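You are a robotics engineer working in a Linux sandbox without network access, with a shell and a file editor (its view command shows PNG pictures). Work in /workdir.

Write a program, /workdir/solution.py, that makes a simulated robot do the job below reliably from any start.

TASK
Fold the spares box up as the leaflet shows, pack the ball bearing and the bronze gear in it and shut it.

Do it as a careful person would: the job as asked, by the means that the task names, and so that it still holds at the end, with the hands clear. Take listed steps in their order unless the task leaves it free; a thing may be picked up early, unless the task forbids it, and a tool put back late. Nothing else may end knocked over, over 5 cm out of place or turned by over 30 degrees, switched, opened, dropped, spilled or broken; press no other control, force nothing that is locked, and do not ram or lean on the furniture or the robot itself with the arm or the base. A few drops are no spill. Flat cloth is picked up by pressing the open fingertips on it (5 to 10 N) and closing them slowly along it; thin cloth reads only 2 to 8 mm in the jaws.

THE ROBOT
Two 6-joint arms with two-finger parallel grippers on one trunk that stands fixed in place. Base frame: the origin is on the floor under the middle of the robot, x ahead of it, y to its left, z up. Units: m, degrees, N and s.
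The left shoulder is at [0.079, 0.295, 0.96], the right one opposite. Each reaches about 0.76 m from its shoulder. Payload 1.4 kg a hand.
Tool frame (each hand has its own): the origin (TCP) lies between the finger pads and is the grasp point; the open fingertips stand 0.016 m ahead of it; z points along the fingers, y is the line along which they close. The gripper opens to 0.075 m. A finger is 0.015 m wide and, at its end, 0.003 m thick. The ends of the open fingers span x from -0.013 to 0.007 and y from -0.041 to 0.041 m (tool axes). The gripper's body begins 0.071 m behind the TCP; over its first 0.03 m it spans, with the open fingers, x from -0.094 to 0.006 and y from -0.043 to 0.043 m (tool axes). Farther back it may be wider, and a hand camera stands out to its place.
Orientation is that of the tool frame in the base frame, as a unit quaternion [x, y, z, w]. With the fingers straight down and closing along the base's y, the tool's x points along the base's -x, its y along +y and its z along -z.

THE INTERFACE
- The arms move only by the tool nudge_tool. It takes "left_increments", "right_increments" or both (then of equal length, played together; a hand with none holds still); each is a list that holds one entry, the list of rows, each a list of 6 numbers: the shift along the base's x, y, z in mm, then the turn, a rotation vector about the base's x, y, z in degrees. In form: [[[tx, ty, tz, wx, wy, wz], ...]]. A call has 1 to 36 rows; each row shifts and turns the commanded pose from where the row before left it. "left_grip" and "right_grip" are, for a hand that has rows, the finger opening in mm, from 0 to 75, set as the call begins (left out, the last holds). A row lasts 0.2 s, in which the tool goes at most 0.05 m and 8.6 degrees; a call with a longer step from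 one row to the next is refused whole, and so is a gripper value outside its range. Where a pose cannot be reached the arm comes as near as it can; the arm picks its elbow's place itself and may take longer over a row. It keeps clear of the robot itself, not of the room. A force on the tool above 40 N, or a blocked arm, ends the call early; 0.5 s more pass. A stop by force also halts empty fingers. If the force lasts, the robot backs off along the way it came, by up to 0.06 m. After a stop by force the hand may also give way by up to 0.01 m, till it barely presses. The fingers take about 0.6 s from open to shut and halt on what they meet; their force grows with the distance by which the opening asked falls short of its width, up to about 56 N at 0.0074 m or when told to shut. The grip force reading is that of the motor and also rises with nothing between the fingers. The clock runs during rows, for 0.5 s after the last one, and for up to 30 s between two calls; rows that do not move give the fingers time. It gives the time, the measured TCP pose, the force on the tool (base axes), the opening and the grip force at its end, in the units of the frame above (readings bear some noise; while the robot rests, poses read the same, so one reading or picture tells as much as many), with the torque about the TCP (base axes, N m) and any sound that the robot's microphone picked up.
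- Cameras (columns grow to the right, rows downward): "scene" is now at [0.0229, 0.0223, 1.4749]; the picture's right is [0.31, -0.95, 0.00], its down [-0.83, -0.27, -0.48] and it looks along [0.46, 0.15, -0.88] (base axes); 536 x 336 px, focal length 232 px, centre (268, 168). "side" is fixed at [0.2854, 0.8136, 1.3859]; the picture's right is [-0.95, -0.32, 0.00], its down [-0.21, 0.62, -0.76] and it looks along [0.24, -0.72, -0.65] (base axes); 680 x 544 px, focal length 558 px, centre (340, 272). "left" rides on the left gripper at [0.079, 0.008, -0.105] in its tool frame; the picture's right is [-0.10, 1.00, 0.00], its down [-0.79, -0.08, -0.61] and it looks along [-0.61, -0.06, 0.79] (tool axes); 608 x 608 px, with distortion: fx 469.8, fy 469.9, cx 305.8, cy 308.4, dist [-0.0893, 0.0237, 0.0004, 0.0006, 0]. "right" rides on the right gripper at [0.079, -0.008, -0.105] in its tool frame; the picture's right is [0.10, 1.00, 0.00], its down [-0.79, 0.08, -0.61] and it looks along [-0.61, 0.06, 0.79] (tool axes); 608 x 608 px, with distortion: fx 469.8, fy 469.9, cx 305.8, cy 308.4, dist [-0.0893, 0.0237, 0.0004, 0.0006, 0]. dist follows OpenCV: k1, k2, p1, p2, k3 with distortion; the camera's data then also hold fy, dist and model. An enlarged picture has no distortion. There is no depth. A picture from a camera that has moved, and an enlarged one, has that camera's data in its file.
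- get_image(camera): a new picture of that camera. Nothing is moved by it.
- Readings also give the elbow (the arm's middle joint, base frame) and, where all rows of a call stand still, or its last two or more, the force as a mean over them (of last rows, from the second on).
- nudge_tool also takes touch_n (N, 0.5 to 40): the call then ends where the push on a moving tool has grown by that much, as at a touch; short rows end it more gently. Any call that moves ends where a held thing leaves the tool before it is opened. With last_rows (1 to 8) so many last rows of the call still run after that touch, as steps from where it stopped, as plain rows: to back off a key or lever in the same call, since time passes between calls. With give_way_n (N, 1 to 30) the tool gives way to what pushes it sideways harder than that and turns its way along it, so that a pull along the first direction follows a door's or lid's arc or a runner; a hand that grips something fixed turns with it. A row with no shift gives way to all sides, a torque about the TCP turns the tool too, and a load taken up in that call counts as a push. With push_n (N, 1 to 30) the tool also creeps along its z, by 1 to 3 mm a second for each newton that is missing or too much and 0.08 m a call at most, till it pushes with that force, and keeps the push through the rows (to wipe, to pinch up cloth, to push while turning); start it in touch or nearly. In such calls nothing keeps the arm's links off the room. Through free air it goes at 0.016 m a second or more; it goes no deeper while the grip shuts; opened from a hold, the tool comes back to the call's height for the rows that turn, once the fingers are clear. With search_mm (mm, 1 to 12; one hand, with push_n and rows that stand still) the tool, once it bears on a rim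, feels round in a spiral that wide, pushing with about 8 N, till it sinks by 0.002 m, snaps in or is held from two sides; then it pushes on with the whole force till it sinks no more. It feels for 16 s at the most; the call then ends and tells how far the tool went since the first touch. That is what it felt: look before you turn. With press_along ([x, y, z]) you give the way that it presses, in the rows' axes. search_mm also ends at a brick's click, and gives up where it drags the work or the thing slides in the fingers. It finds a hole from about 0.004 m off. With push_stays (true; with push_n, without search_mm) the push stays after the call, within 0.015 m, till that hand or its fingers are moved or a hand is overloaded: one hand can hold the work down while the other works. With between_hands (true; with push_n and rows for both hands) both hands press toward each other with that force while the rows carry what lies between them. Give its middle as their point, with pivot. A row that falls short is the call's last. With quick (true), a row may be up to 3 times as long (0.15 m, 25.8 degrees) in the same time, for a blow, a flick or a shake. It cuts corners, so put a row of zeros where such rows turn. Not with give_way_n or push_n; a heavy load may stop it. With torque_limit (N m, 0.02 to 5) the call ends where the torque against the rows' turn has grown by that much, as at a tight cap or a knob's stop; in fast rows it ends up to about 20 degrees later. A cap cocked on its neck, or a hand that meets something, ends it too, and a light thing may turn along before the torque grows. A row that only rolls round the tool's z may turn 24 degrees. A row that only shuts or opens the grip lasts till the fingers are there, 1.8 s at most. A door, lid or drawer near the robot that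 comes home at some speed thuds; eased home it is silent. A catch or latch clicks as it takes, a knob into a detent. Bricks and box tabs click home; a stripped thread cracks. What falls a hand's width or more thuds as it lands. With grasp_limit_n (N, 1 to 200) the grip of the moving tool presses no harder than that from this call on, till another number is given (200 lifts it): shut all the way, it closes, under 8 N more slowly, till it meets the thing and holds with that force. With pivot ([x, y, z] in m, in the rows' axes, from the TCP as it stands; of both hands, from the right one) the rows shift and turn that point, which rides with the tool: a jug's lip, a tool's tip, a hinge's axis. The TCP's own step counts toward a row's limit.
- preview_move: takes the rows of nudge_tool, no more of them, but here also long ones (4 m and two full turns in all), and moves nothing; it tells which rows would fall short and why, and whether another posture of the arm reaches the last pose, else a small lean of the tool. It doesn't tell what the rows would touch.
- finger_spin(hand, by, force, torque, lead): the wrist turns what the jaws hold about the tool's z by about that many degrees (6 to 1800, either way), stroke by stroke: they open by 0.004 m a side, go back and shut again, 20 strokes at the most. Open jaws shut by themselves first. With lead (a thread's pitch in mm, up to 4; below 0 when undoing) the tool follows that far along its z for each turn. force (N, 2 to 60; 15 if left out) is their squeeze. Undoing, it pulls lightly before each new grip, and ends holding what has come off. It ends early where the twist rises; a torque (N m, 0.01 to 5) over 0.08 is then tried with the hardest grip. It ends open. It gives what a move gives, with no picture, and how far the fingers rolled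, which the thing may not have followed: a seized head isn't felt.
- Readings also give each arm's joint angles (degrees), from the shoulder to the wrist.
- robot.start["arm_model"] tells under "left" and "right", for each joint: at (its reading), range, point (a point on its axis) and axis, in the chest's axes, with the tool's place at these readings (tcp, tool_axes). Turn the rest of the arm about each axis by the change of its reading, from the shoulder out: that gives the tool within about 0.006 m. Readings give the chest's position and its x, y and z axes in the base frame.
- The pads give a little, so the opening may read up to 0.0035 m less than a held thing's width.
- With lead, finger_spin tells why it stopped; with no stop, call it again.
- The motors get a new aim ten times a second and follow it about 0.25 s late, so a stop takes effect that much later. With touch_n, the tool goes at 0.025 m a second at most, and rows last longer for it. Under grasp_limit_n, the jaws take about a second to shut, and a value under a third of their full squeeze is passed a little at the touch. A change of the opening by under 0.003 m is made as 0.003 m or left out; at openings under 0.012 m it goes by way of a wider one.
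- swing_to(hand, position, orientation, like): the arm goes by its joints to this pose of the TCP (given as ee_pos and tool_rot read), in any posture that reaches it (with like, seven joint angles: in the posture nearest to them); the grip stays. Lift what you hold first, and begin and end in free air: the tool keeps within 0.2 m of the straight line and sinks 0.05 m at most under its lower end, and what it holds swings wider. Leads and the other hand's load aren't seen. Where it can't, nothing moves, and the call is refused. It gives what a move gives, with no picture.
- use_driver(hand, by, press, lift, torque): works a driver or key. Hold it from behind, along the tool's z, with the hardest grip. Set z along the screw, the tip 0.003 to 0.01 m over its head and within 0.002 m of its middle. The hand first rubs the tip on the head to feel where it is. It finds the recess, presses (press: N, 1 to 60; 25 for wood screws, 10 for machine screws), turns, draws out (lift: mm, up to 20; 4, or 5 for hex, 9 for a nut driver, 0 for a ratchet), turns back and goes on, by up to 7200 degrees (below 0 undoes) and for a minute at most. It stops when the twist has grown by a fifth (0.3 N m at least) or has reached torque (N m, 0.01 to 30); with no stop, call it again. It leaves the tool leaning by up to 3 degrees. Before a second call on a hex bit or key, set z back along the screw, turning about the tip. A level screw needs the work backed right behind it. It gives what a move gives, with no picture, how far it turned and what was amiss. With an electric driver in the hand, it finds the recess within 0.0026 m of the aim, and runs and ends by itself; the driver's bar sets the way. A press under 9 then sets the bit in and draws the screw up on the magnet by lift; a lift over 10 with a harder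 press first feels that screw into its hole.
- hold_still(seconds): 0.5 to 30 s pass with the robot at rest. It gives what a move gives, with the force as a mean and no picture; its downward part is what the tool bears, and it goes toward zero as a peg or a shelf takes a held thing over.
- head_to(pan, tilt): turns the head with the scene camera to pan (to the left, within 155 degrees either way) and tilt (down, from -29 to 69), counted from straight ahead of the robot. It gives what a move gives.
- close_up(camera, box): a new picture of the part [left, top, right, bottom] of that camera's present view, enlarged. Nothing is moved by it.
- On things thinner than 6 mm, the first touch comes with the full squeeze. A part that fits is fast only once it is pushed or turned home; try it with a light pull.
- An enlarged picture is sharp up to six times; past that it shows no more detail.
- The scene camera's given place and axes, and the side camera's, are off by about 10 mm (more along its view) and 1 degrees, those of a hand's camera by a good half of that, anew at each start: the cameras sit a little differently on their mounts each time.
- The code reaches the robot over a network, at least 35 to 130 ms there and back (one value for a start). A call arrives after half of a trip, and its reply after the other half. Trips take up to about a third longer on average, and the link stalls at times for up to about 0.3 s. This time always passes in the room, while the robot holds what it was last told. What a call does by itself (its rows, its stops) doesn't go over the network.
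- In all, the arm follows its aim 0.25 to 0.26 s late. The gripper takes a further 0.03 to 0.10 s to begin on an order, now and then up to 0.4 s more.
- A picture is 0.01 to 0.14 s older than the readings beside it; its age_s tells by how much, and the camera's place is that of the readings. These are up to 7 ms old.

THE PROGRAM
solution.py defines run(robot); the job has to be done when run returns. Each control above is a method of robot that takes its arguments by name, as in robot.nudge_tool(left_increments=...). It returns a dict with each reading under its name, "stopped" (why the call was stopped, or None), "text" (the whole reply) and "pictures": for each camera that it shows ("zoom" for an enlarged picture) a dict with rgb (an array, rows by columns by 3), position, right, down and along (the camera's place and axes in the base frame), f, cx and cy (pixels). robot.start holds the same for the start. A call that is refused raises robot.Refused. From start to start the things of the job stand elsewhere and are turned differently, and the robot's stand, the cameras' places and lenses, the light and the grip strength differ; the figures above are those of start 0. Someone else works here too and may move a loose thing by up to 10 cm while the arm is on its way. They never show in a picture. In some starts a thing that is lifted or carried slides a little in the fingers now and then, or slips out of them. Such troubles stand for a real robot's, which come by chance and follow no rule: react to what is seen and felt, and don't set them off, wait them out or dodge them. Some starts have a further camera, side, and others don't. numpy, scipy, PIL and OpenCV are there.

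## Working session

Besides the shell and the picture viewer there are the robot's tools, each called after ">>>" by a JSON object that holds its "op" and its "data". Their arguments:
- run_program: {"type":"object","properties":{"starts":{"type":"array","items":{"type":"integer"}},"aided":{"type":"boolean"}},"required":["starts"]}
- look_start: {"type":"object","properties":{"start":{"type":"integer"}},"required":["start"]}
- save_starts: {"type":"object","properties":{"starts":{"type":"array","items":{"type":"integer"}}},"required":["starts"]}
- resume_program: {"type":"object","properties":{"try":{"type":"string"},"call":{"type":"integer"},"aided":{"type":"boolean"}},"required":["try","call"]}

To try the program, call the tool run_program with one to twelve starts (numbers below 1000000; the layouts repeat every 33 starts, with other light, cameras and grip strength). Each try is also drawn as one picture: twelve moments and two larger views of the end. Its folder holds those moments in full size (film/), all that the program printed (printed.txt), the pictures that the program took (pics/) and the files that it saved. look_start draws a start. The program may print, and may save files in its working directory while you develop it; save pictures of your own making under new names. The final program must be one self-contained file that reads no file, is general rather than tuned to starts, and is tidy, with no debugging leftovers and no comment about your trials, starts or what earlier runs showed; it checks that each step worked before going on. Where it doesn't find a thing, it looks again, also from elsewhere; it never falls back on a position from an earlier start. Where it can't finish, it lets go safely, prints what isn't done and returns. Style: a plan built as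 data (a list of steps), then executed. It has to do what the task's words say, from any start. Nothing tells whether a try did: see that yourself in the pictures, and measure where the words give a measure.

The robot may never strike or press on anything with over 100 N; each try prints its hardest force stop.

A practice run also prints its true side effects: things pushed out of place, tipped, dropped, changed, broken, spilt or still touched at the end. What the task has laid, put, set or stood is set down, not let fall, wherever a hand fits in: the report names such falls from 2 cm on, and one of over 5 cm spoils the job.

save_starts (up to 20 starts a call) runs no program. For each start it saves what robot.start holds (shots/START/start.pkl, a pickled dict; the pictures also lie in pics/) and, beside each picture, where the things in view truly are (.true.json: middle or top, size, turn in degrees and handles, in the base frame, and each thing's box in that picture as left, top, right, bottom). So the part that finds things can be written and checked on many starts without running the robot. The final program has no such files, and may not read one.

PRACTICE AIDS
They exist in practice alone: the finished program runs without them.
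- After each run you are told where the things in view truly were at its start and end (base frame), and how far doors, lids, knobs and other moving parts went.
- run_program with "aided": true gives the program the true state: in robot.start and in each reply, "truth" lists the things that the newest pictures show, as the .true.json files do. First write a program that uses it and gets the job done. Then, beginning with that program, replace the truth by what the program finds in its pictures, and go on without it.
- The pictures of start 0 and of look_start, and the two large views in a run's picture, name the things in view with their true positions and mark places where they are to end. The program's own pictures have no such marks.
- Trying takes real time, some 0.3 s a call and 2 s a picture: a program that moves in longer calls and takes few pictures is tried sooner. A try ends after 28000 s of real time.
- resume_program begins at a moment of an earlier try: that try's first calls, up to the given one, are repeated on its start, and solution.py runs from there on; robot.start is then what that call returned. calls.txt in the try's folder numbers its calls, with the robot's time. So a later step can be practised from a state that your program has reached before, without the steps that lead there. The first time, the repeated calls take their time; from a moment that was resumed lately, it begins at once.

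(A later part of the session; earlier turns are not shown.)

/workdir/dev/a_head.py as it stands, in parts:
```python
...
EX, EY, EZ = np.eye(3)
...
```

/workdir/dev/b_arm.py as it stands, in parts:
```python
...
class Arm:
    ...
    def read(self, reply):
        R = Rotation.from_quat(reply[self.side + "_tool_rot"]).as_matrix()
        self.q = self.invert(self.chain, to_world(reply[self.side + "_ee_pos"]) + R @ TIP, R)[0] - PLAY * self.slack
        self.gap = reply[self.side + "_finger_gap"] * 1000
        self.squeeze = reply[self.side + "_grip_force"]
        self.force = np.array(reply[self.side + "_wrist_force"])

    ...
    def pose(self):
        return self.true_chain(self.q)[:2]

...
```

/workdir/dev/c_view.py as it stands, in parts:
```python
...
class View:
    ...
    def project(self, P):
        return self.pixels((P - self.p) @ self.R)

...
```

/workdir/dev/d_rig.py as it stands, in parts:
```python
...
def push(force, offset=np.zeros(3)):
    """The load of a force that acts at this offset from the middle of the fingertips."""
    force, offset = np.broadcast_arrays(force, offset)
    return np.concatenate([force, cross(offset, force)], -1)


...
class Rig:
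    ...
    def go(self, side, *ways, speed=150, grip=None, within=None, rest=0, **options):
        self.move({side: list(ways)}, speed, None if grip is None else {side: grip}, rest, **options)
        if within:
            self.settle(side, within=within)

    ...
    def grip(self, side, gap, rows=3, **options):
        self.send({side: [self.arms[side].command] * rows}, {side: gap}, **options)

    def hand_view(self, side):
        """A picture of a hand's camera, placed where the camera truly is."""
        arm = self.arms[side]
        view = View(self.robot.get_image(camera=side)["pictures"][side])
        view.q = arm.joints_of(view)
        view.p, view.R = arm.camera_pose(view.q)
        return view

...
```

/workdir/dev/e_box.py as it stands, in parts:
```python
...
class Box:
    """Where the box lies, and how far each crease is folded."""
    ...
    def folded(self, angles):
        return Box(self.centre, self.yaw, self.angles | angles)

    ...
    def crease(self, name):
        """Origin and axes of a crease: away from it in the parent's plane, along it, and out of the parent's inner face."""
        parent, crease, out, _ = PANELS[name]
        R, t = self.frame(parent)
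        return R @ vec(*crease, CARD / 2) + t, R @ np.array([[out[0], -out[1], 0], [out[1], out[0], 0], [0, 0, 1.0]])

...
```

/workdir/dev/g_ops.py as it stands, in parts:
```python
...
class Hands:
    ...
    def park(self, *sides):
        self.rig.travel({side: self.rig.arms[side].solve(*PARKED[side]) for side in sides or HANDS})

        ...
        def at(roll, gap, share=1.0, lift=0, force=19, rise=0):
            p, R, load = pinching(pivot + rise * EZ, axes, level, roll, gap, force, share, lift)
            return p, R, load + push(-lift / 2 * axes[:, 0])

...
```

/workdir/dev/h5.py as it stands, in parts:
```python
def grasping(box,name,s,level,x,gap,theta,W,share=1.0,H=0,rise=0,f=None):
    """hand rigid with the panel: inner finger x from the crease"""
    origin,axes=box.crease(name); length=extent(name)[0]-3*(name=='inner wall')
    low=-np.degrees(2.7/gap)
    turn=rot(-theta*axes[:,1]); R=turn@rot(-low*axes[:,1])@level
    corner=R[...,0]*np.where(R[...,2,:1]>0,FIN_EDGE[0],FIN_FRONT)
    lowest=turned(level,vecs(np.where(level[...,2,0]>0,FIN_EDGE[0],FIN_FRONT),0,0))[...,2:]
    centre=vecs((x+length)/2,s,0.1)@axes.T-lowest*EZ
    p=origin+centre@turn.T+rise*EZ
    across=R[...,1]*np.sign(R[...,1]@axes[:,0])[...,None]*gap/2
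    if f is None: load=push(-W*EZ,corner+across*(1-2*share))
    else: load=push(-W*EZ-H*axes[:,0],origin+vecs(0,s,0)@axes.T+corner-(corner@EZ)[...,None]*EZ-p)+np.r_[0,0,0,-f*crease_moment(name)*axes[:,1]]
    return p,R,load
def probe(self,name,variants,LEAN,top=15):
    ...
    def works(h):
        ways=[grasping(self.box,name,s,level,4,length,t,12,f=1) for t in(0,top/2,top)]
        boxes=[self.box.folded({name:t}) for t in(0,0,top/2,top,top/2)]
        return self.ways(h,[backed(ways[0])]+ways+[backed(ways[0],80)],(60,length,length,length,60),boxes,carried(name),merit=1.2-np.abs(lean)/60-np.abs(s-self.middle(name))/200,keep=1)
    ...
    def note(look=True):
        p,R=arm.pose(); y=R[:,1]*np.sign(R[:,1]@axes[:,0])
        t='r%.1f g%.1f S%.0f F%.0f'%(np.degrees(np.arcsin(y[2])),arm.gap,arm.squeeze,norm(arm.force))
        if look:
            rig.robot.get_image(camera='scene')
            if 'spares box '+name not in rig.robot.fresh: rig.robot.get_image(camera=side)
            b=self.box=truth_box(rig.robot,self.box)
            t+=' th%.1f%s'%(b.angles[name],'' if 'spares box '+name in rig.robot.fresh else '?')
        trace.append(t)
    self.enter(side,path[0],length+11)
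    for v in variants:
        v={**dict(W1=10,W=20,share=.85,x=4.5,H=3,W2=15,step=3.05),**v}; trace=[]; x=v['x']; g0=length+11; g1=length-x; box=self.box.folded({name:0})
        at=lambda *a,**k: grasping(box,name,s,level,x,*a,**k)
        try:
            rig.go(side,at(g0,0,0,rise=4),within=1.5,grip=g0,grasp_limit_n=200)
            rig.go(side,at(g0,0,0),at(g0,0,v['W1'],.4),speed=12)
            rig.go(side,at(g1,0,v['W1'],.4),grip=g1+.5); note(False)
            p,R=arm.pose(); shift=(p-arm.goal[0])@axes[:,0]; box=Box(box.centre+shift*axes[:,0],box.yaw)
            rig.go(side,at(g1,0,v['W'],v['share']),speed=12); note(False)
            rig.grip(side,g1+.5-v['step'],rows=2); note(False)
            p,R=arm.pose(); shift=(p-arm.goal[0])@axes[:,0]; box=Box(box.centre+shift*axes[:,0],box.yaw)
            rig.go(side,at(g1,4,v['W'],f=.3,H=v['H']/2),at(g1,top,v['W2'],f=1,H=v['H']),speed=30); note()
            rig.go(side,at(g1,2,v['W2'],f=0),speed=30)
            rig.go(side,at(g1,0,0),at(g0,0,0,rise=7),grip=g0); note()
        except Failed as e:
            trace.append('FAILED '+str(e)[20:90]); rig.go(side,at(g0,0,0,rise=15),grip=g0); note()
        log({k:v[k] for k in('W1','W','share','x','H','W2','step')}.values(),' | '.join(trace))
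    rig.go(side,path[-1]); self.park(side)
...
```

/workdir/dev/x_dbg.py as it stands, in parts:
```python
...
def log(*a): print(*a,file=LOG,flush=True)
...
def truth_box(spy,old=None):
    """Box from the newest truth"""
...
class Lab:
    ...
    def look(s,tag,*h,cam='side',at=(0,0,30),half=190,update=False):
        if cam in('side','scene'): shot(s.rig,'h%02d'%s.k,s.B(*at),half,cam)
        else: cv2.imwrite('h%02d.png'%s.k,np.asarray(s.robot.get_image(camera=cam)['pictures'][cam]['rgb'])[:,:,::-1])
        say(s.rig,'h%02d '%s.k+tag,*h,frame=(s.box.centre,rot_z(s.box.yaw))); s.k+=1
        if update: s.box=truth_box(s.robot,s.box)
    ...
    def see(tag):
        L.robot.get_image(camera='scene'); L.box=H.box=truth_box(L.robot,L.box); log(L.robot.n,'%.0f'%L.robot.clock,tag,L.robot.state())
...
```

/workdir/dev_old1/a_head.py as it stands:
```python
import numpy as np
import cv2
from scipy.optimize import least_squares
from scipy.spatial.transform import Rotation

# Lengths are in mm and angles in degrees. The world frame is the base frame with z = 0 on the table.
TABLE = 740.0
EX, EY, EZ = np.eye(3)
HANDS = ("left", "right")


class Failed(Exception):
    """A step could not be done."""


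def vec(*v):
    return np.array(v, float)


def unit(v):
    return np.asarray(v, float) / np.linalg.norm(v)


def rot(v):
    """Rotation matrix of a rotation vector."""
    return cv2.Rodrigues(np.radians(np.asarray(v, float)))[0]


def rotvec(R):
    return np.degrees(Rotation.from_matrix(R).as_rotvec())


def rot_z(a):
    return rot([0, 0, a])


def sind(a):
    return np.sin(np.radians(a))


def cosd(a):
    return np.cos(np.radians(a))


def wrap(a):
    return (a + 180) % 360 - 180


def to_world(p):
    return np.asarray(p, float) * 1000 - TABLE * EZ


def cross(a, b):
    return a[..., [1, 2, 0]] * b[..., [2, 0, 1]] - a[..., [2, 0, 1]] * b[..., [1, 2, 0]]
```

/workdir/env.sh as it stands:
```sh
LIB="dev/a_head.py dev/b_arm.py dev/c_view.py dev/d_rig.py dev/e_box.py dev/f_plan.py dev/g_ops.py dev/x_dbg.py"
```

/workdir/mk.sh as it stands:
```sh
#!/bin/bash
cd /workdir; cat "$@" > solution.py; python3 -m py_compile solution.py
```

```bash
cd /workdir; cat $(ls -d runs/* | tail -1)/log.txt | sed 's/dict_values//'
```

```text
64 107 start box [409, 123, 1] -19.0
probe right side left score 0.36 lean -6 s -22
([10, 20, 0.85, 4.5, 3, 15, 3.05]) r-3.8 g41.0 S2 F13 | r-4.0 g40.7 S0 F23 | r-3.9 g38.4 S5 F22 | r10.6 g37.2 S0 F13 th0.0 | r-2.9 g55.5 S0 F5 th-0.2
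([10, 20, 0.7, 4.5, 3, 15, 3.05]) r-3.7 g40.7 S2 F11 | r-4.1 g40.3 S0 F24 | r-4.1 g38.4 S5 F23 | r9.8 g36.9 S0 F13 th0.1 | r-3.0 g55.9 S0 F4 th-0.2
([10, 20, 1, 4.5, 3, 15, 3.05]) r-3.9 g41.0 S1 F11 | r-4.0 g41.0 S0 F24 | r-3.8 g38.8 S4 F23 | r10.4 g37.6 S0 F12 th0.0 | r-2.8 g55.5 S0 F5 th-0.2
([10, 16, 0.85, 4.5, 3, 13, 3.05]) r-4.0 g40.7 S0 F12 | r-4.1 g40.3 S0 F20 | r-3.8 g38.0 S3 F19 | r10.5 g36.9 S0 F11 th0.0 | r-2.7 g56.2 S0 F5 th0.0
([6, 20, 0.85, 4.5, 3, 15, 3.05]) r-3.9 g41.0 S0 F8 | r-4.3 g40.7 S0 F23 | r-4.1 g38.0 S2 F22 | r10.5 g37.2 S0 F13 th0.1 | r-2.2 g56.2 S0 F4 th0.0
([10, 24, 0.75, 4.5, 3, 15, 3.05]) r-3.7 g41.0 S1 F12 | r-4.0 g40.7 S0 F23 | r-3.9 g38.4 S3 F22 | r11.1 g37.2 S0 F13 th0.1 | r-2.6 g55.5 S0 F5 th-0.2
   ## STOPPED stopped in row 3 (left hand): the force on the tool passed its limit at 40 N (the readings are from after the stop); the commanded pose is now the measured one
([10, 20, 0.85, 4.5, 0, 15, 3.05]) FAILED stopped in row 3 (left hand): the force on the tool passed its limit a | r-2.9 g55.9 S0 F4 th0.0
([10, 20, 0.85, 4.5, 3, 15, 3.05]) r-3.9 g41.0 S1 F11 | r-3.9 g40.7 S0 F22 | r-3.7 g38.8 S5 F20 | r10.5 g37.2 S0 F14 th0.0 | r-2.9 g55.5 S0 F5 th-0.2
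163 241  box [416, 117, 2] -19.0 RBE 1 RFE 1? LFE 1
probe lid flap left score 1.01 lean -12 s 0
([10, 20, 0.85, 4.5, 3, 15, 3.05]) r-5.0 g30.4 S0 F12 | r-5.1 g30.4 S0 F23 | r-4.9 g27.7 S3 F23 | r9.2 g27.0 S0 F12 th0.1 | r-3.6 g45.2 S0 F4 th-0.3
([10, 20, 0.7, 4.5, 3, 15, 3.05]) r-4.9 g30.0 S1 F12 | r-5.2 g30.0 S0 F23 | r-5.1 g27.4 S2 F24 | r9.2 g26.6 S0 F12 th0.1 | r-2.9 g45.2 S0 F3 th0.0
([10, 20, 1, 4.5, 3, 15, 3.05]) r-5.1 g30.4 S0 F13 | r-5.2 g30.0 S0 F24 | r-5.0 g27.4 S2 F23 | r9.2 g26.6 S0 F13 th0.1 | r-3.1 g45.6 S0 F3 th0.0
([10, 16, 0.85, 4.5, 3, 13, 3.05]) r-5.3 g30.4 S0 F12 | r-5.3 g30.4 S0 F18 | r-5.1 g27.4 S1 F19 | r9.2 g27.0 S0 F11 th0.1 | r-3.6 g45.6 S0 F4 th0.0
([6, 20, 0.85, 4.5, 3, 15, 3.05]) r-4.9 g30.4 S0 F8 | r-5.4 g30.0 S0 F21 | r-5.4 g27.0 S0 F22 | r9.1 g26.6 S0 F13 th0.1 | r-3.2 g45.2 S0 F3 th0.0
([10, 24, 0.75, 4.5, 3, 15, 3.05]) r-5.3 g30.0 S0 F13 | r-5.6 g30.0 S0 F27 | r-5.5 g27.0 S0 F26 | r9.4 g26.6 S0 F13 th0.1 | r-3.3 g45.2 S0 F4 th0.0
([10, 20, 0.85, 4.5, 0, 15, 3.05]) r-5.4 g30.0 S0 F12 | r-5.4 g30.0 S0 F23 | r-5.1 g27.0 S1 F22 | r9.9 g26.6 S0 F12 th0.1 | r-3.2 g45.2 S0 F3 th0.0
([10, 20, 0.85, 4.5, 3, 15, 3.05]) r-5.0 g30.0 S0 F11 | r-5.3 g30.0 S0 F22 | r-5.3 g27.0 S1 F22 | r9.0 g26.6 S0 F11 th0.1 | r-3.2 g45.2 S0 F4 th0.0
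272 386  box [410, 102, 2] -20.0 RFE 1?
probe left side left score 1.22 lean 0 s 0
([10, 20, 0.85, 4.5, 3, 15, 3.05]) r-4.0 g41.4 S2 F11 | r-3.7 g41.4 S2 F25 | r-3.7 g41.4 S17 F25 | r10.7 g41.0 S17 F18 th15.7 | r-3.4 g56.2 S0 F2 th0.2
([10, 20, 0.7, 4.5, 3, 15, 3.05]) r-4.0 g41.4 S4 F10 | r-3.6 g41.4 S4 F25 | r-3.4 g41.4 S17 F24 | r10.8 g41.0 S17 F18 th15.9 | r-3.4 g55.9 S0 F2 th0.6
([10, 20, 1, 4.5, 3, 15, 3.05]) r-4.0 g41.4 S4 F11 | r-3.4 g41.0 S3 F22 | r-3.3 g40.3 S12 F23 | r10.2 g40.3 S12 F18 th15.0 | r-3.2 g56.2 S0 F2 th1.0
([10, 16, 0.85, 4.5, 3, 13, 3.05]) r-4.1 g41.4 S2 F10 | r-3.7 g41.4 S2 F18 | r-3.6 g40.7 S12 F18 | r10.5 g40.3 S12 F15 th16.1 | r-3.2 g56.2 S0 F1 th1.5
([6, 20, 0.85, 4.5, 3, 15, 3.05]) r-4.1 g41.8 S3 F5 | r-3.5 g41.8 S3 F23 | r-3.5 g41.4 S17 F25 | r10.4 g41.4 S17 F18 th16.2 | r-3.1 g55.9 S0 F1 th1.7
([10, 24, 0.75, 4.5, 3, 15, 3.05]) r-3.9 g41.8 S5 F11 | r-3.1 g41.8 S5 F28 | r-3.0 g41.4 S23 F27 | r10.1 g41.4 S23 F18 th16.6 | r-3.2 g56.2 S0 F1 th2.7
([10, 20, 0.85, 4.5, 0, 15, 3.05]) r-4.2 g41.4 S1 F10 | r-3.7 g41.4 S1 F25 | r-3.7 g40.3 S12 F24 | r10.7 g40.3 S11 F17 th18.7 | r-3.0 g56.2 S0 F1 th3.1
([10, 20, 0.85, 4.5, 3, 15, 3.05]) r-4.1 g41.4 S2 F9 | r-3.6 g41.4 S2 F23 | r-3.6 g40.7 S18 F24 | r10.7 g40.7 S16 F17 th19.1 | r-3.0 g55.5 S0 F1 th3.8
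362 516  box [437, 97, 1] -18.0 LS 4 RBE 1? FW 1?
363 515.9 h00 end box [437, 97, 1] -18.0 LS 4 RBE 1? FW 1?
```

```bash
cd /workdir; . ./env.sh; python3 - <<'E'
s=open('dev/h5.py').read()
s=s.replace("""        trace.append(t)
""","""        if not look:
            v=rig.hand_view(side); u,w=v.project(p).astype(int); global K
            z=rig.robot.close_up(camera=side,box=[int(u-100),int(w-100),int(u+100),int(w+100)])['pictures']['zoom']; cv2.imwrite('h%02d.png'%K,np.asarray(z['rgb'])[:,:,::-1]); K+=1
            b=truth_box(rig.robot,self.box); t+=' B%.1f z%.1f'%((p+y*arm.gap/2-b.crease(name)[0])@axes[:,0]-length,p[2])
        trace.append(t)
""")
s=s.replace("at(g0,0,v['W1'],.4),speed=12)","at(g0,0,v['W1'],.4),speed=12); note(False)")
a=s.index("    V=[")
s=s[:a]+'''    V=[{}]
    for name,lean in(('right side',(0,6,-6)),('lid flap',(12,-12)),('lid flap',(0,))):
        try: probe(H,name,V,lean); see('')
        except Failed as e: log('FAILED',e); L.look('f'); H.park()
K=0
'''
open('dev/h6.py','w').write(s)
E
./mk.sh $LIB dev/h6.py
```

```text
(no output)
```

>>> {"op": "resume_program", "data": {"try": "017_start6", "call": 62, "aided": true}}

```text
start 6: the program ran to its end; ended at 182 s after 69 calls; force stops 0; side effects: none; picture: runs/046_start6/film.png
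truly, at the start (base frame, m): spares box middle [0.448, 0.044, 0.741], turned -16.0 degrees; ball bearing middle [0.58, -0.178, 0.749], turned -97.0 degrees; spares box inside top [0.449, 0.046, 0.743], turned -16.0 degrees; bronze gear middle [0.361, -0.182, 0.748], turned 30.0 degrees; spares box left side middle [0.353, 0.072, 0.741], turned to 0.0 degrees (shut 90.0, open 0.0); spares box left back ear middle [0.382, 0.167, 0.741], turned to 0.0 degrees (shut 90.0, open 0.0); spares box inner wall middle [0.406, -0.101, 0.741], turned to 0.0 degrees (shut 90.0, open 0.0); spares box left front ear middle [0.325, -0.026, 0.741], turned to -0.0 degrees (shut 90.0, open 0.0); spares box wall top middle [0.413, -0.076, 0.741], turned to -0.0 degrees (shut 90.0, open 0.0); spares box front wall middle [0.42, -0.051, 0.741], turned to -0.0 degrees (shut 90.0, open 0.0); spares box back wall middle [0.477, 0.139, 0.741], turned to -0.0 degrees (shut 90.0, open 0.0); spares box left lid wing middle [0.419, 0.257, 0.741], turned to 0.0 degrees (shut 90.0, open 0.0); spares box right front ear middle [0.515, -0.082, 0.741], turned to -0.0 degrees (shut 90.0, open 0.0); spares box lid middle [0.503, 0.229, 0.741], turned to 0.0 degrees (shut 90.0, open 0.0); spares box right side middle [0.544, 0.016, 0.741], turned to 0.0 degrees (shut 90.0, open 0.0); spares box right back ear middle [0.571, 0.111, 0.741], turned to 0.0 degrees (shut 90.0, open 0.0)
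truly, at the end (base frame, m): spares box middle [0.409, 0.12, 0.742], turned -19.0 degrees; ball bearing middle [0.58, -0.178, 0.749], turned -97.0 degrees; spares box inside top [0.41, 0.122, 0.743], turned -19.0 degrees; bronze gear middle [0.361, -0.182, 0.748], turned 30.0 degrees; spares box left lid wing middle [0.39, 0.335, 0.742], turned to 0.3 degrees (shut 90.0, open 0.0); spares box left back ear middle [0.348, 0.246, 0.742], turned to 0.2 degrees (shut 90.0, open 0.0); spares box left side middle [0.316, 0.153, 0.742], turned to 0.2 degrees (shut 90.0, open 0.0); spares box lid middle [0.473, 0.303, 0.742], turned to 0.1 degrees (shut 90.0, open 0.0); spares box back wall middle [0.442, 0.214, 0.742], turned to -0.0 degrees (shut 90.0, open 0.0); spares box lid flap middle [0.503, 0.387, 0.742], turned to -0.4 degrees (shut 90.0, open 0.0); priming bung middle [0.33, 0.605, 0.756], turned -90.0 degrees; spares box left front ear middle [0.282, 0.057, 0.742], turned to 0.1 degrees (shut 90.0, open 0.0); spares box right lid wing middle [0.558, 0.276, 0.742], turned to 0.1 degrees (shut 90.0, open 0.0); spares box right back ear middle [0.535, 0.181, 0.742], turned to 0.2 degrees (shut 90.0, open 0.0); spares box inner wall middle [0.36, -0.022, 0.742], turned to -0.0 degrees (shut 90.0, open 0.0); spares box front wall middle [0.377, 0.027, 0.742], turned to 0.1 degrees (shut 90.0, open 0.0)
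truly, parts that move: spares box left side turns from 90 (shut) to 0 (open) degrees: 0 at the start, 0 to 0.2 on the way, 0.2 at the end; spares box left back ear turns from 90 (shut) to 0 (open) degrees: 0 at the start, 0 to 0.2 on the way, 0.2 at the end; spares box inner wall turns from 90 (shut) to 0 (open) degrees: 0 at the start, 0 to 0 on the way, -0 at the end; spares box left front ear turns from 90 (shut) to 0 (open) degrees: -0 at the start, -0 to 0.1 on the way, 0.1 at the end; spares box wall top turns from 90 (shut) to 0 (open) degrees: -0 at the start, -0 to -0 on the way, 0 at the end; spares box front wall turns from 90 (shut) to 0 (open) degrees: -0 at the start, -0 to 0.2 on the way, 0.1 at the end; spares box back wall turns from 90 (shut) to 0 (open) degrees: -0 at the start, -0.1 to 0.1 on the way, -0 at the end; spares box left lid wing turns from 90 (shut) to 0 (open) degrees: 0 at the start, 0 to 0.3 on the way, 0.3 at the end
```

```bash
cd /workdir; cat $(ls -d runs/* | tail -1)/log.txt | sed 's/dict_values//'; ./M 4 0.6 0 1 2 3 4 5 6 7 8 9 10 11
```

```text
64 107 start box [409, 123, 1] -19.0
probe right side left score 0.36 lean -6 s -22
([10, 20, 0.85, 4.5, 3, 15, 3.05]) r-3.3 g55.9 S0 F15 B5.3 z1.2 | r-3.7 g41.0 S1 F11 B-0.6 z1.5 | r-4.0 g40.7 S0 F23 B-1.4 z-0.4 | r-3.8 g38.8 S5 F22 B-1.3 z-0.7 | r9.9 g37.2 S0 F14 th0.0 | r-2.8 g56.2 S0 F5 th-0.2
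86 133  box [410, 122, 2] -19.0
probe lid flap left score 1.01 lean -12 s 0
([10, 20, 0.85, 4.5, 3, 15, 3.05]) r-3.4 g45.2 S0 F14 B7.4 z1.5 | r-5.2 g30.4 S0 F11 B-0.2 z1.8 | r-5.3 g30.0 S0 F22 B-0.5 z0.5 | r-5.1 g27.4 S2 F21 B-1.0 z0.2 | r9.3 g27.0 S0 F12 th0.1 | r-3.1 g45.6 S0 F2 th0.0
109 158  box [409, 120, 2] -19.0
probe lid flap left score 1.02 lean 0 s 22
([10, 20, 0.85, 4.5, 3, 15, 3.05]) r-3.5 g45.6 S0 F14 B8.0 z0.3 | r-4.9 g30.8 S1 F11 B0.3 z0.5 | r-4.9 g30.8 S1 F21 B-0.0 z-0.9 | r-4.9 g29.3 S10 F21 B-0.2 z-1.0 | r9.1 g27.4 S0 F12 th0.1 | r-3.6 g45.2 S0 F4 th-0.4
131 182  box [409, 120, 2] -19.0
```

View /tmp/m.png

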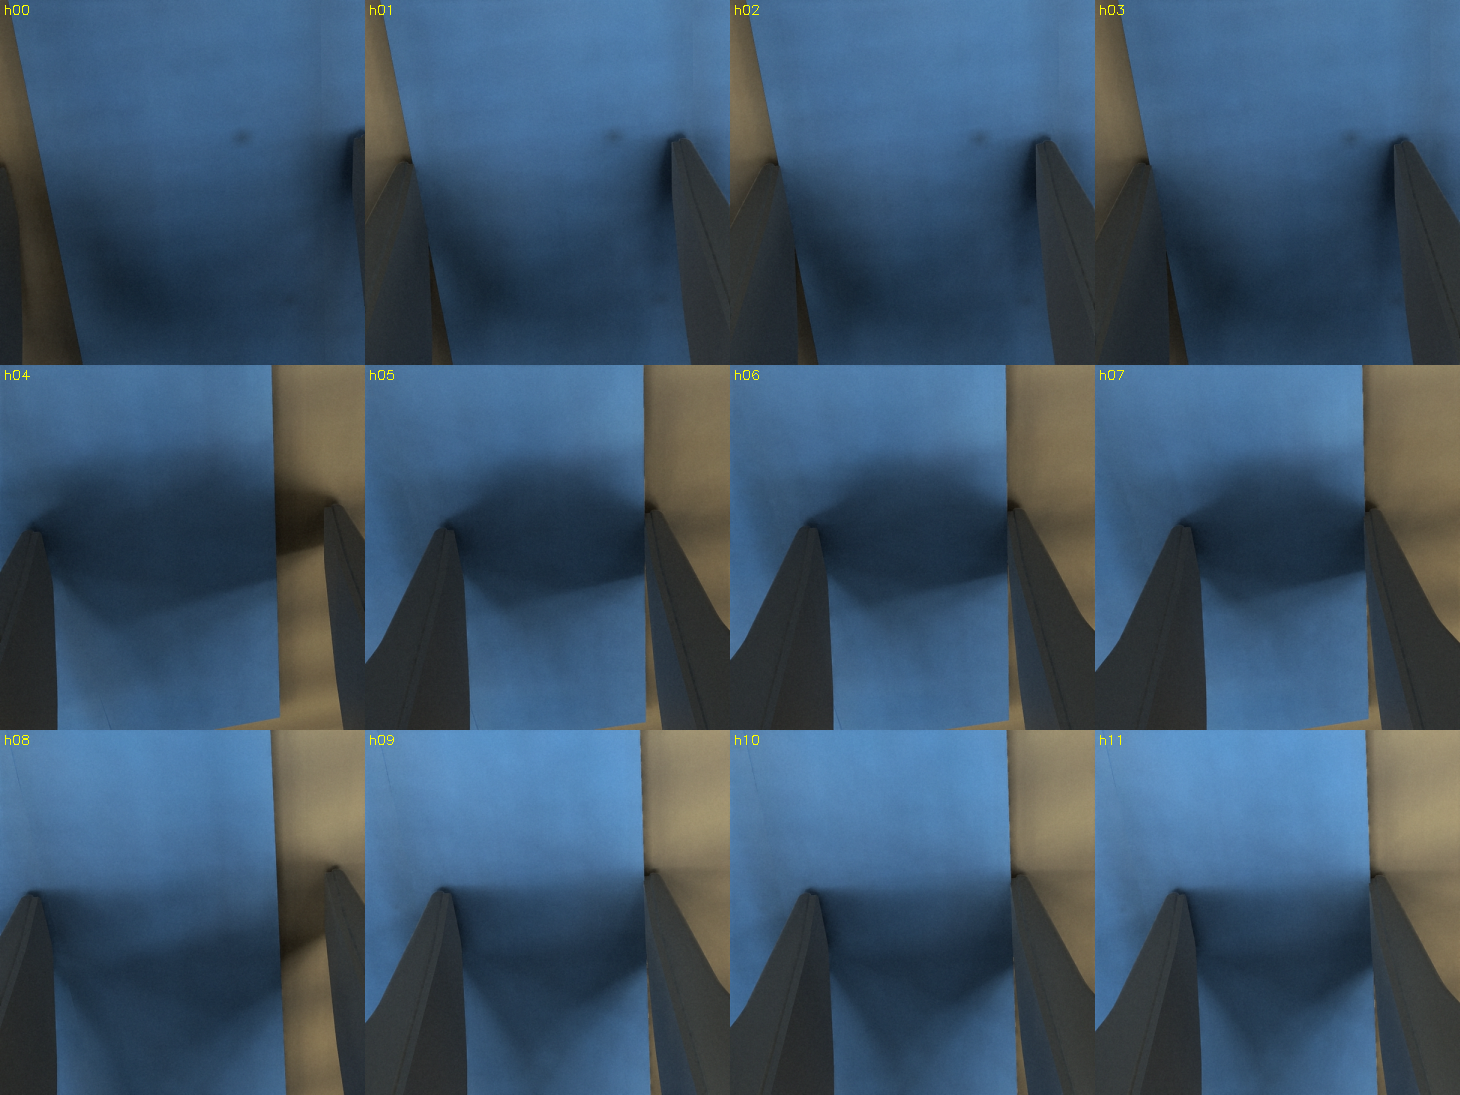

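```bash
cd /workdir; . ./env.sh; python3 - <<'E'
s=open('dev/h5.py').read()
a=s.index("        v={**dict"); b=s.index("            rig.go(side,at(g1,2,v['W2']")
s=s[:a]+'''        v={**dict(W1=9,W=20,up=.6,x=4.5,H=2,W2=15,step=3.05),**v}; trace=[]; x=v['x']; g1=length-x; g0=g1+10; box=self.box.folded({name:0})
        at=lambda *a,**k: grasping(box,name,s,level,x,*a,**k)
        def roll(): R=arm.pose()[1]; return np.degrees(np.arcsin(R[2,1]*np.sign(R[:,1]@axes[:,0])))
        def moved(d): return Box(box.centre+d*axes[:,0],box.yaw)
        try:
            box=moved(1)
            rig.go(side,at(g0,0,0,rise=4),within=1.5,grip=g0,grasp_limit_n=200)
            rig.go(side,at(g0,0,0),at(g0,0,v['W1'],.4),speed=12)
            box=moved(-3)
            rig.go(side,at(g1+5,0,v['W1'],.4),grip=g1+5)
            rig.go(side,at(g1,0,v['W1'],.4),grip=g1+.5); note(False); ref=roll()
            p,R=arm.pose(); box=moved((p-arm.goal[0])@axes[:,0])
            th=0; rr=[]
            for k in range(8):
                rig.go(side,at(g1,th,v['W'],.8),speed=12); rise=roll()-ref; rr.append('%.1f'%rise)
                if rise>v['up']-.2: break
                th+=np.clip(v['up']+.1-rise,.4,1.0)
            trace.append(' '.join(rr))
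            rig.grip(side,g1+.5-v['step'],rows=2); note(False)
            rig.go(side,at(g1,th+4,v['W'],f=.3,H=v['H']/2),at(g1,th+top,v['W2'],f=1,H=v['H']),speed=30); note()
'''+s[b:]
s=s.replace("('W1','W','share','x','H','W2','step')","('W','up','x','H','W2','step')").replace("top=15)","top=13)")
a=s.index("    V=[")
s=s[:a]+'''    V=[{},dict(up=.9),dict(W=16,W2=13),dict(H=0),dict(up=.4)]
    for name,lean in(('right side',(0,6,-6)),('lid flap',(12,-12)),('lid flap',(0,)),('inner wall',(0,)),('left side',(12,-12))):
        try: probe(H,name,V,lean); see('')
        except Failed as e: log('FAILED',e); L.look('f'); H.park()
'''
open('dev/h5.py','w').write(s)
E
./mk.sh $LIB dev/h5.py
```

```text
(no output)
```

>>> {"op": "resume_program", "data": {"try": "017_start6", "call": 62, "aided": true}}

```text
start 6: the program ran to its end; ended at 629 s after 379 calls; force stops 0; side effects: none; picture: runs/047_start6/film.png
truly, at the start (base frame, m): spares box middle [0.448, 0.044, 0.741], turned -16.0 degrees; ball bearing middle [0.58, -0.178, 0.749], turned -97.0 degrees; spares box inside top [0.449, 0.046, 0.743], turned -16.0 degrees; bronze gear middle [0.361, -0.182, 0.748], turned 30.0 degrees; spares box left side middle [0.353, 0.072, 0.741], turned to 0.0 degrees (shut 90.0, open 0.0); spares box left back ear middle [0.382, 0.167, 0.741], turned to 0.0 degrees (shut 90.0, open 0.0); spares box inner wall middle [0.406, -0.101, 0.741], turned to 0.0 degrees (shut 90.0, open 0.0); spares box left front ear middle [0.325, -0.026, 0.741], turned to -0.0 degrees (shut 90.0, open 0.0); spares box wall top middle [0.413, -0.076, 0.741], turned to -0.0 degrees (shut 90.0, open 0.0); spares box front wall middle [0.42, -0.051, 0.741],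 turned to -0.0 degrees (shut 90.0, open 0.0); spares box back wall middle [0.477, 0.139, 0.741], turned to -0.0 degrees (shut 90.0, open 0.0); spares box left lid wing middle [0.419, 0.257, 0.741], turned to 0.0 degrees (shut 90.0, open 0.0); spares box right front ear middle [0.515, -0.082, 0.741], turned to -0.0 degrees (shut 90.0, open 0.0); spares box lid middle [0.503, 0.229, 0.741], turned to 0.0 degrees (shut 90.0, open 0.0); spares box right side middle [0.544, 0.016, 0.741], turned to 0.0 degrees (shut 90.0, open 0.0); spares box right back ear middle [0.571, 0.111, 0.741], turned to 0.0 degrees (shut 90.0, open 0.0)
truly, at the end (base frame, m): spares box middle [0.425, 0.13, 0.741], turned -17.0 degrees; ball bearing middle [0.58, -0.178, 0.749], turned -97.0 degrees; spares box inside top [0.426, 0.131, 0.743], turned -17.0 degrees; bronze gear middle [0.361, -0.182, 0.748], turned 30.0 degrees; spares box left back ear middle [0.361, 0.253, 0.742], turned to 0.6 degrees (shut 90.0, open 0.0); spares box left lid wing middle [0.399, 0.343, 0.742], turned to 0.2 degrees (shut 90.0, open 0.0); spares box left side middle [0.331, 0.159, 0.742], turned to 0.0 degrees (shut 90.0, open 0.0); spares box lid middle [0.483, 0.314, 0.742], turned to -0.0 degrees (shut 90.0, open 0.0); spares box back wall middle [0.455, 0.224, 0.742], turned to 0.1 degrees (shut 90.0, open 0.0); spares box lid flap middle [0.51, 0.399, 0.742], turned to -0.2 degrees (shut 90.0, open 0.0); priming bung middle [0.33, 0.605, 0.756], turned -90.0 degrees; spares box left front ear middle [0.3, 0.062, 0.742], turned to 0.4 degrees (shut 90.0, open 0.0); spares box right lid wing middle [0.569, 0.29, 0.742], turned to 0.2 degrees (shut 90.0, open 0.0); spares box right back ear middle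 [0.549, 0.194, 0.742], turned to 0.2 degrees (shut 90.0, open 0.0); spares box front wall middle [0.396, 0.035, 0.742], turned to 0.4 degrees (shut 90.0, open 0.0); black thumb nut middle [0.395, 0.635, 0.747], turned -90.0 degrees
truly, parts that move: spares box left side turns from 90 (shut) to 0 (open) degrees: 0 at the start, -0.2 to 13.8 on the way, 0 at the end; spares box left back ear turns from 90 (shut) to 0 (open) degrees: 0 at the start, 0 to 0.6 on the way, 0.6 at the end; spares box inner wall turns from 90 (shut) to 0 (open) degrees: 0 at the start, 0 to 11.8 on the way, 0.3 at the end; spares box left front ear turns from 90 (shut) to 0 (open) degrees: -0 at the start, -0 to 0.4 on the way, 0.4 at the end; spares box wall top turns from 90 (shut) to 0 (open) degrees: -0 at the start, -0.7 to 1.4 on the way, -0.3 at the end; spares box front wall turns from 90 (shut) to 0 (open) degrees: -0 at the start, -0.3 to 0.4 on the way, 0.4 at the end; spares box back wall turns from 90 (shut) to 0 (open) degrees: -0 at the start, -0 to 0.1 on the way, 0.1 at the end; spares box left lid wing turns from 90 (shut) to 0 (open) degrees: 0 at the start, 0 to 0.2 on the way, 0.2 at the end
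```

```bash
cd /workdir; cat $(ls -d runs/* | tail -1)/log.txt | sed 's/dict_values//'
```

```text
64 107 start box [409, 123, 1] -19.0
probe right side left score 0.36 lean -6 s -22
([20, 0.6, 4.5, 2, 15, 3.05]) r-3.4 g41.8 S4 F9 | -0.7 0.5 | r-2.8 g39.9 S11 F17 | r10.0 g39.9 S11 F13 th13.2 | r-2.3 g50.9 S0 F4 th0.0
([20, 0.9, 4.5, 2, 15, 3.05]) r-3.4 g41.4 S5 F9 | -0.4 1.0 | r-2.3 g39.5 S8 F15 | r9.8 g37.6 S0 F13 th0.0 | r-3.2 g50.9 S0 F3 th-0.2
([16, 0.6, 4.5, 2, 13, 3.05]) r-3.7 g41.0 S2 F10 | -0.2 0.9 | r-2.7 g39.1 S7 F12 | r9.8 g37.6 S0 F12 th0.0 | r-3.1 g50.5 S0 F5 th-0.2
([20, 0.6, 4.5, 0, 15, 3.05]) r-3.5 g41.0 S2 F10 | -0.5 0.8 | r-2.7 g39.5 S10 F17 | r10.3 g37.6 S0 F12 th0.0 | r-3.2 g50.5 S0 F5 th-0.2
([20, 0.4, 4.5, 2, 15, 3.05]) r-3.6 g42.2 S4 F10 | -0.6 0.8 | r-2.8 g39.9 S8 F14 | r9.7 g38.0 S0 F12 th0.0 | r-3.6 g50.2 S0 F4 th-0.2
134 206  box [420, 117, 2] -18.0
probe lid flap left score 1.01 lean -12 s 0
([20, 0.6, 4.5, 2, 15, 3.05]) r-4.4 g30.8 S2 F10 | -0.5 0.0 0.3 0.6 | r-3.8 g29.6 S12 F16 | r8.7 g29.6 S12 F13 th12.6 | r-4.0 g40.3 S0 F2 th-0.3
([20, 0.9, 4.5, 2, 15, 3.05]) r-4.6 g30.8 S2 F9 | -0.5 0.1 0.4 0.7 1.5 | r-3.0 g29.3 S10 F15 | r10.0 g27.0 S0 F11 th0.1 | r-3.9 g40.3 S0 F4 th-0.3
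([16, 0.6, 4.5, 2, 13, 3.05]) r-4.5 g30.8 S2 F8 | -0.3 0.2 0.4 0.4 1.0 | r-3.2 g29.3 S9 F14 | r9.9 g27.4 S0 F11 th0.1 | r-4.0 g40.3 S0 F3 th-0.3
([20, 0.6, 4.5, 0, 15, 3.05]) r-4.6 g30.8 S2 F10 | -0.5 0.1 0.5 | r-4.2 g29.3 S11 F15 | r9.1 g27.4 S0 F11 th0.1 | r-4.0 g40.3 S0 F3 th-0.3
([20, 0.4, 4.5, 2, 15, 3.05]) r-4.6 g30.8 S2 F10 | -0.3 0.0 0.3 | r-4.2 g29.3 S10 F17 | r8.6 g27.0 S0 F12 th0.1 | r-3.9 g39.9 S0 F4 th-0.3
212 313  box [422, 127, 2] -19.0
probe lid flap left score 0.79 lean 0 s 22
([20, 0.6, 4.5, 2, 15, 3.05]) r-4.7 g31.2 S6 F10 | -0.3 0.2 0.5 | r-4.2 g30.0 S15 F17 | r8.6 g27.0 S0 F11 th0.1 | r-3.7 g40.3 S0 F3 th-0.3
([20, 0.9, 4.5, 2, 15, 3.05]) r-4.7 g31.2 S4 F10 | -0.3 0.3 0.7 0.7 0.8 | r-3.8 g30.0 S14 F16 | r10.0 g27.4 S0 F12 th0.1 | r-4.0 g40.3 S0 F4 th-0.3
([16, 0.6, 4.5, 2, 13, 3.05]) r-4.5 g31.9 S5 F10 | -0.2 0.1 0.3 0.7 | r-3.5 g29.3 S10 F13 | r9.5 g27.0 S0 F11 th0.1 | r-3.7 g40.3 S0 F4 th-0.3
([20, 0.6, 4.5, 0, 15, 3.05]) r-4.5 g31.2 S4 F10 | -0.3 0.2 0.3 0.6 | r-4.0 g30.0 S14 F17 | r9.5 g27.4 S0 F11 th0.1 | r-3.7 g39.5 S0 F4 th-0.3
([20, 0.4, 4.5, 2, 15, 3.05]) r-4.5 g31.5 S4 F11 | -0.3 0.0 0.2 0.2 0.6 | r-3.9 g30.4 S15 F17 | r9.3 g27.7 S0 F13 th0.1 | r-4.2 g39.5 S0 F4 th-0.3
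299 432  box [425, 135, 2] -19.0
probe inner wall right score 0.87 lean 0 s 0
([20, 0.6, 4.5, 2, 15, 3.05]) r-3.2 g39.1 S7 F10 | -0.5 0.6 | r-2.6 g37.6 S14 F22 | r9.5 g37.2 S13 F18 th11.6 | r-3.4 g46.7 S0 F2 th0.3
([20, 0.9, 4.5, 2, 15, 3.05]) r-3.3 g38.8 S5 F11 | -0.6 0.6 0.7 1.1 | r-1.8 g37.2 S14 F22 | r10.0 g34.2 S0 F18 th0.9 | r-3.5 g47.5 S0 F2 th0.6
([16, 0.6, 4.5, 2, 13, 3.05]) r-3.4 g39.1 S9 F9 | -0.3 0.6 | r-2.8 g36.9 S14 F18 | r9.9 g36.9 S14 F15 th11.8 | r-3.5 g47.5 S0 F1 th0.3
([20, 0.6, 4.5, 0, 15, 3.05]) r-3.5 g38.8 S7 F11 | -0.3 0.6 | r-2.9 g36.9 S14 F22 | r9.8 g36.9 S14 F19 th11.8 | r-3.4 g47.1 S0 F2 th0.4
([20, 0.4, 4.5, 2, 15, 3.05]) r-3.6 g38.4 S2 F11 | -0.2 0.6 | r-3.0 g36.9 S13 F21 | r9.1 g36.9 S13 F18 th11.6 | r-3.3 g47.5 S0 F1 th0.3
370 530  box [424, 128, 2] -19.0
probe left side left score 1.01 lean 12 s 0
([20, 0.6, 4.5, 2, 15, 3.05]) r-3.2 g42.6 S8 F14 | 0.0 0.5 | r-2.6 g39.5 S6 F23 | r10.3 g38.4 S0 F17 th0.1 | r-3.7 g50.5 S0 F2 th-0.2
([20, 0.9, 4.5, 2, 15, 3.05]) r-3.1 g42.2 S10 F13 | -0.1 0.9 | r-2.1 g40.7 S16 F23 | r10.2 g40.7 S15 F19 th13.5 | r-3.6 g50.9 S0 F2 th0.0
([16, 0.6, 4.5, 2, 13, 3.05]) r-3.5 g41.8 S5 F12 | -0.1 0.5 | r-2.6 g40.3 S13 F19 | r9.6 g40.3 S12 F14 th13.0 | r-3.5 g50.5 S0 F2 th0.0
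([20, 0.6, 4.5, 0, 15, 3.05]) r-3.1 g42.9 S9 F13 | 0.0 0.6 | r-2.5 g40.7 S16 F24 | r10.4 g40.3 S15 F18 th13.6 | r-3.5 g50.5 S0 F2 th0.0
([20, 0.4, 4.5, 2, 15, 3.05]) r-3.1 g42.2 S10 F14 | 0.0 0.0 0.7 | r-2.1 g41.0 S15 F23 | r10.3 g41.0 S16 F18 th13.8 | r-3.6 g50.2 S0 F2 th0.0
441 629  box [425, 130, 1] -17.0 LBE 1
```

```bash
cd /workdir; . ./env.sh; python3 - <<'E'
s=open('dev/h5.py').read()
s=s.replace("if f is None: load=push(-W*EZ,corner+across*(1-2*share))","if f is None: load=push(-W*EZ-H*axes[:,0],corner+across*(1-2*share))")
s=s.replace("dict(W1=9,W=20,up=.6,x=4.5,H=2,W2=15,step=3.05)","dict(W1=9,W=21,up=.55,x=2.5,H0=4,H=5.5,W2=17,step=3.05,drag=6)")
s=s.replace("at(g1,th,v['W'],.8),speed=12)","at(g1,th,v['W'],.8,v['H0']),speed=12)")
s=s.replace("""            rig.go(side,at(g1,th+4,v['W'],f=.3,H=v['H']/2),at(g1,th+top,v['W2'],f=1,H=v['H']),speed=30); note()""",
"""            p,R=arm.pose(); box=moved((p-arm.goal[0])@axes[:,0]-v['drag']/3); w1=at(g1,th+4,v['W'],f=.3,H=v['H']+1); box=moved(-v['drag']*2/3)
            rig.go(side,w1,at(g1,th+top,v['W2'],f=1,H=v['H']),speed=30); note()""")
s=s.replace("('W','up','x','H','W2','step')","('W','up','x','H0','H','W2','drag')")
a=s.index("    V=[")
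s=s[:a]+'''    V=[{},dict(H0=0),dict(drag=0,H=4),dict(x=1),dict(x=1,H0=6,W=24,W2=19,H=6)]
    for name,lean in(('right side',(0,)),('right side',(6,-6)),('lid flap',(0,)),('lid flap',(12,-12)),('right lid wing',(0,6,-6))):
        try: probe(H,name,V,lean); see('')
        except Failed as e: log('FAILED',e); L.look('f'); H.park()
'''
s=s.replace("ways=[grasping(self.box,name,s,level,4,length,t,12,f=1) for","ways=[grasping(self.box,name,s,level,4,length,t,8,f=.5) for")
open('dev/h5.py','w').write(s)
E
./mk.sh $LIB dev/h5.py
```

```text
(no output)
```

>>> {"op": "resume_program", "data": {"try": "017_start6", "call": 62, "aided": true}}

```text
start 6: the program ran to its end; ended at 754 s after 462 calls; force stops 0; side effects: none; picture: runs/048_start6/film.png
truly, at the start (base frame, m): spares box middle [0.448, 0.044, 0.741], turned -16.0 degrees; ball bearing middle [0.58, -0.178, 0.749], turned -97.0 degrees; spares box inside top [0.449, 0.046, 0.743], turned -16.0 degrees; bronze gear middle [0.361, -0.182, 0.748], turned 30.0 degrees; spares box left side middle [0.353, 0.072, 0.741], turned to 0.0 degrees (shut 90.0, open 0.0); spares box left back ear middle [0.382, 0.167, 0.741], turned to 0.0 degrees (shut 90.0, open 0.0); spares box inner wall middle [0.406, -0.101, 0.741], turned to 0.0 degrees (shut 90.0, open 0.0); spares box left front ear middle [0.325, -0.026, 0.741], turned to -0.0 degrees (shut 90.0, open 0.0); spares box wall top middle [0.413, -0.076, 0.741], turned to -0.0 degrees (shut 90.0, open 0.0); spares box front wall middle [0.42, -0.051, 0.741], turned to -0.0 degrees (shut 90.0, open 0.0); spares box back wall middle [0.477, 0.139, 0.741], turned to -0.0 degrees (shut 90.0, open 0.0); spares box left lid wing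 middle [0.419, 0.257, 0.741], turned to 0.0 degrees (shut 90.0, open 0.0); spares box right front ear middle [0.515, -0.082, 0.741], turned to -0.0 degrees (shut 90.0, open 0.0); spares box lid middle [0.503, 0.229, 0.741], turned to 0.0 degrees (shut 90.0, open 0.0); spares box right side middle [0.544, 0.016, 0.741], turned to 0.0 degrees (shut 90.0, open 0.0); spares box right back ear middle [0.571, 0.111, 0.741], turned to 0.0 degrees (shut 90.0, open 0.0)
truly, at the end (base frame, m): spares box middle [0.239, 0.058, 0.742], turned -22.0 degrees; ball bearing middle [0.58, -0.178, 0.749], turned -97.0 degrees; spares box inside top [0.24, 0.06, 0.743], turned -22.0 degrees; bronze gear middle [0.361, -0.182, 0.748], turned 30.0 degrees; spares box lid flap middle [0.345, 0.321, 0.743], turned to 4.4 degrees (shut 90.0, open 0.0); spares box left lid wing middle [0.23, 0.274, 0.742], turned to 0.5 degrees (shut 90.0, open 0.0); spares box lid middle [0.312, 0.238, 0.741], turned to 0.0 degrees (shut 90.0, open 0.0); spares box right lid wing middle [0.395, 0.207, 0.742], turned to 1.8 degrees (shut 90.0, open 0.0); spares box left back ear middle [0.185, 0.187, 0.742], turned to 0.1 degrees (shut 90.0, open 0.0); spares box back wall middle [0.277, 0.15, 0.742], turned to -0.0 degrees (shut 90.0, open 0.0); spares box right back ear middle [0.368, 0.113, 0.742], turned to 0.7 degrees (shut 90.0, open 0.0); spares box right front ear middle [0.293, -0.073, 0.742], turned to 0.3 degrees (shut 90.0, open 0.0); spares box inner wall middle [0.183, -0.081, 0.742], turned to 0.0 degrees (shut 90.0, open 0.0); priming bung middle [0.33, 0.605, 0.756], turned -90.0 degrees; spares box left side middle [0.147, 0.095, 0.742], turned to 0.1 degrees (shut 90.0, open 0.0);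 spares box wall top middle [0.193, -0.058, 0.741], turned to 0.0 degrees (shut 90.0, open 0.0)
truly, parts that move: spares box left side turns from 90 (shut) to 0 (open) degrees: 0 at the start, 0 to 0.2 on the way, 0.1 at the end; spares box left back ear turns from 90 (shut) to 0 (open) degrees: 0 at the start, 0 to 0.2 on the way, 0.1 at the end; spares box inner wall turns from 90 (shut) to 0 (open) degrees: 0 at the start, 0 to 0 on the way, 0 at the end; spares box left front ear turns from 90 (shut) to 0 (open) degrees: -0 at the start, -0 to 0.3 on the way, 0.1 at the end; spares box wall top turns from 90 (shut) to 0 (open) degrees: -0 at the start, -0.1 to -0 on the way, 0 at the end; spares box front wall turns from 90 (shut) to 0 (open) degrees: -0 at the start, -0 to 0.3 on the way, 0 at the end; spares box back wall turns from 90 (shut) to 0 (open) degrees: -0 at the start, -0.1 to 0.1 on the way, -0 at the end; spares box left lid wing turns from 90 (shut) to 0 (open) degrees: 0 at the start, 0 to 0.5 on the way, 0.5 at the end
```

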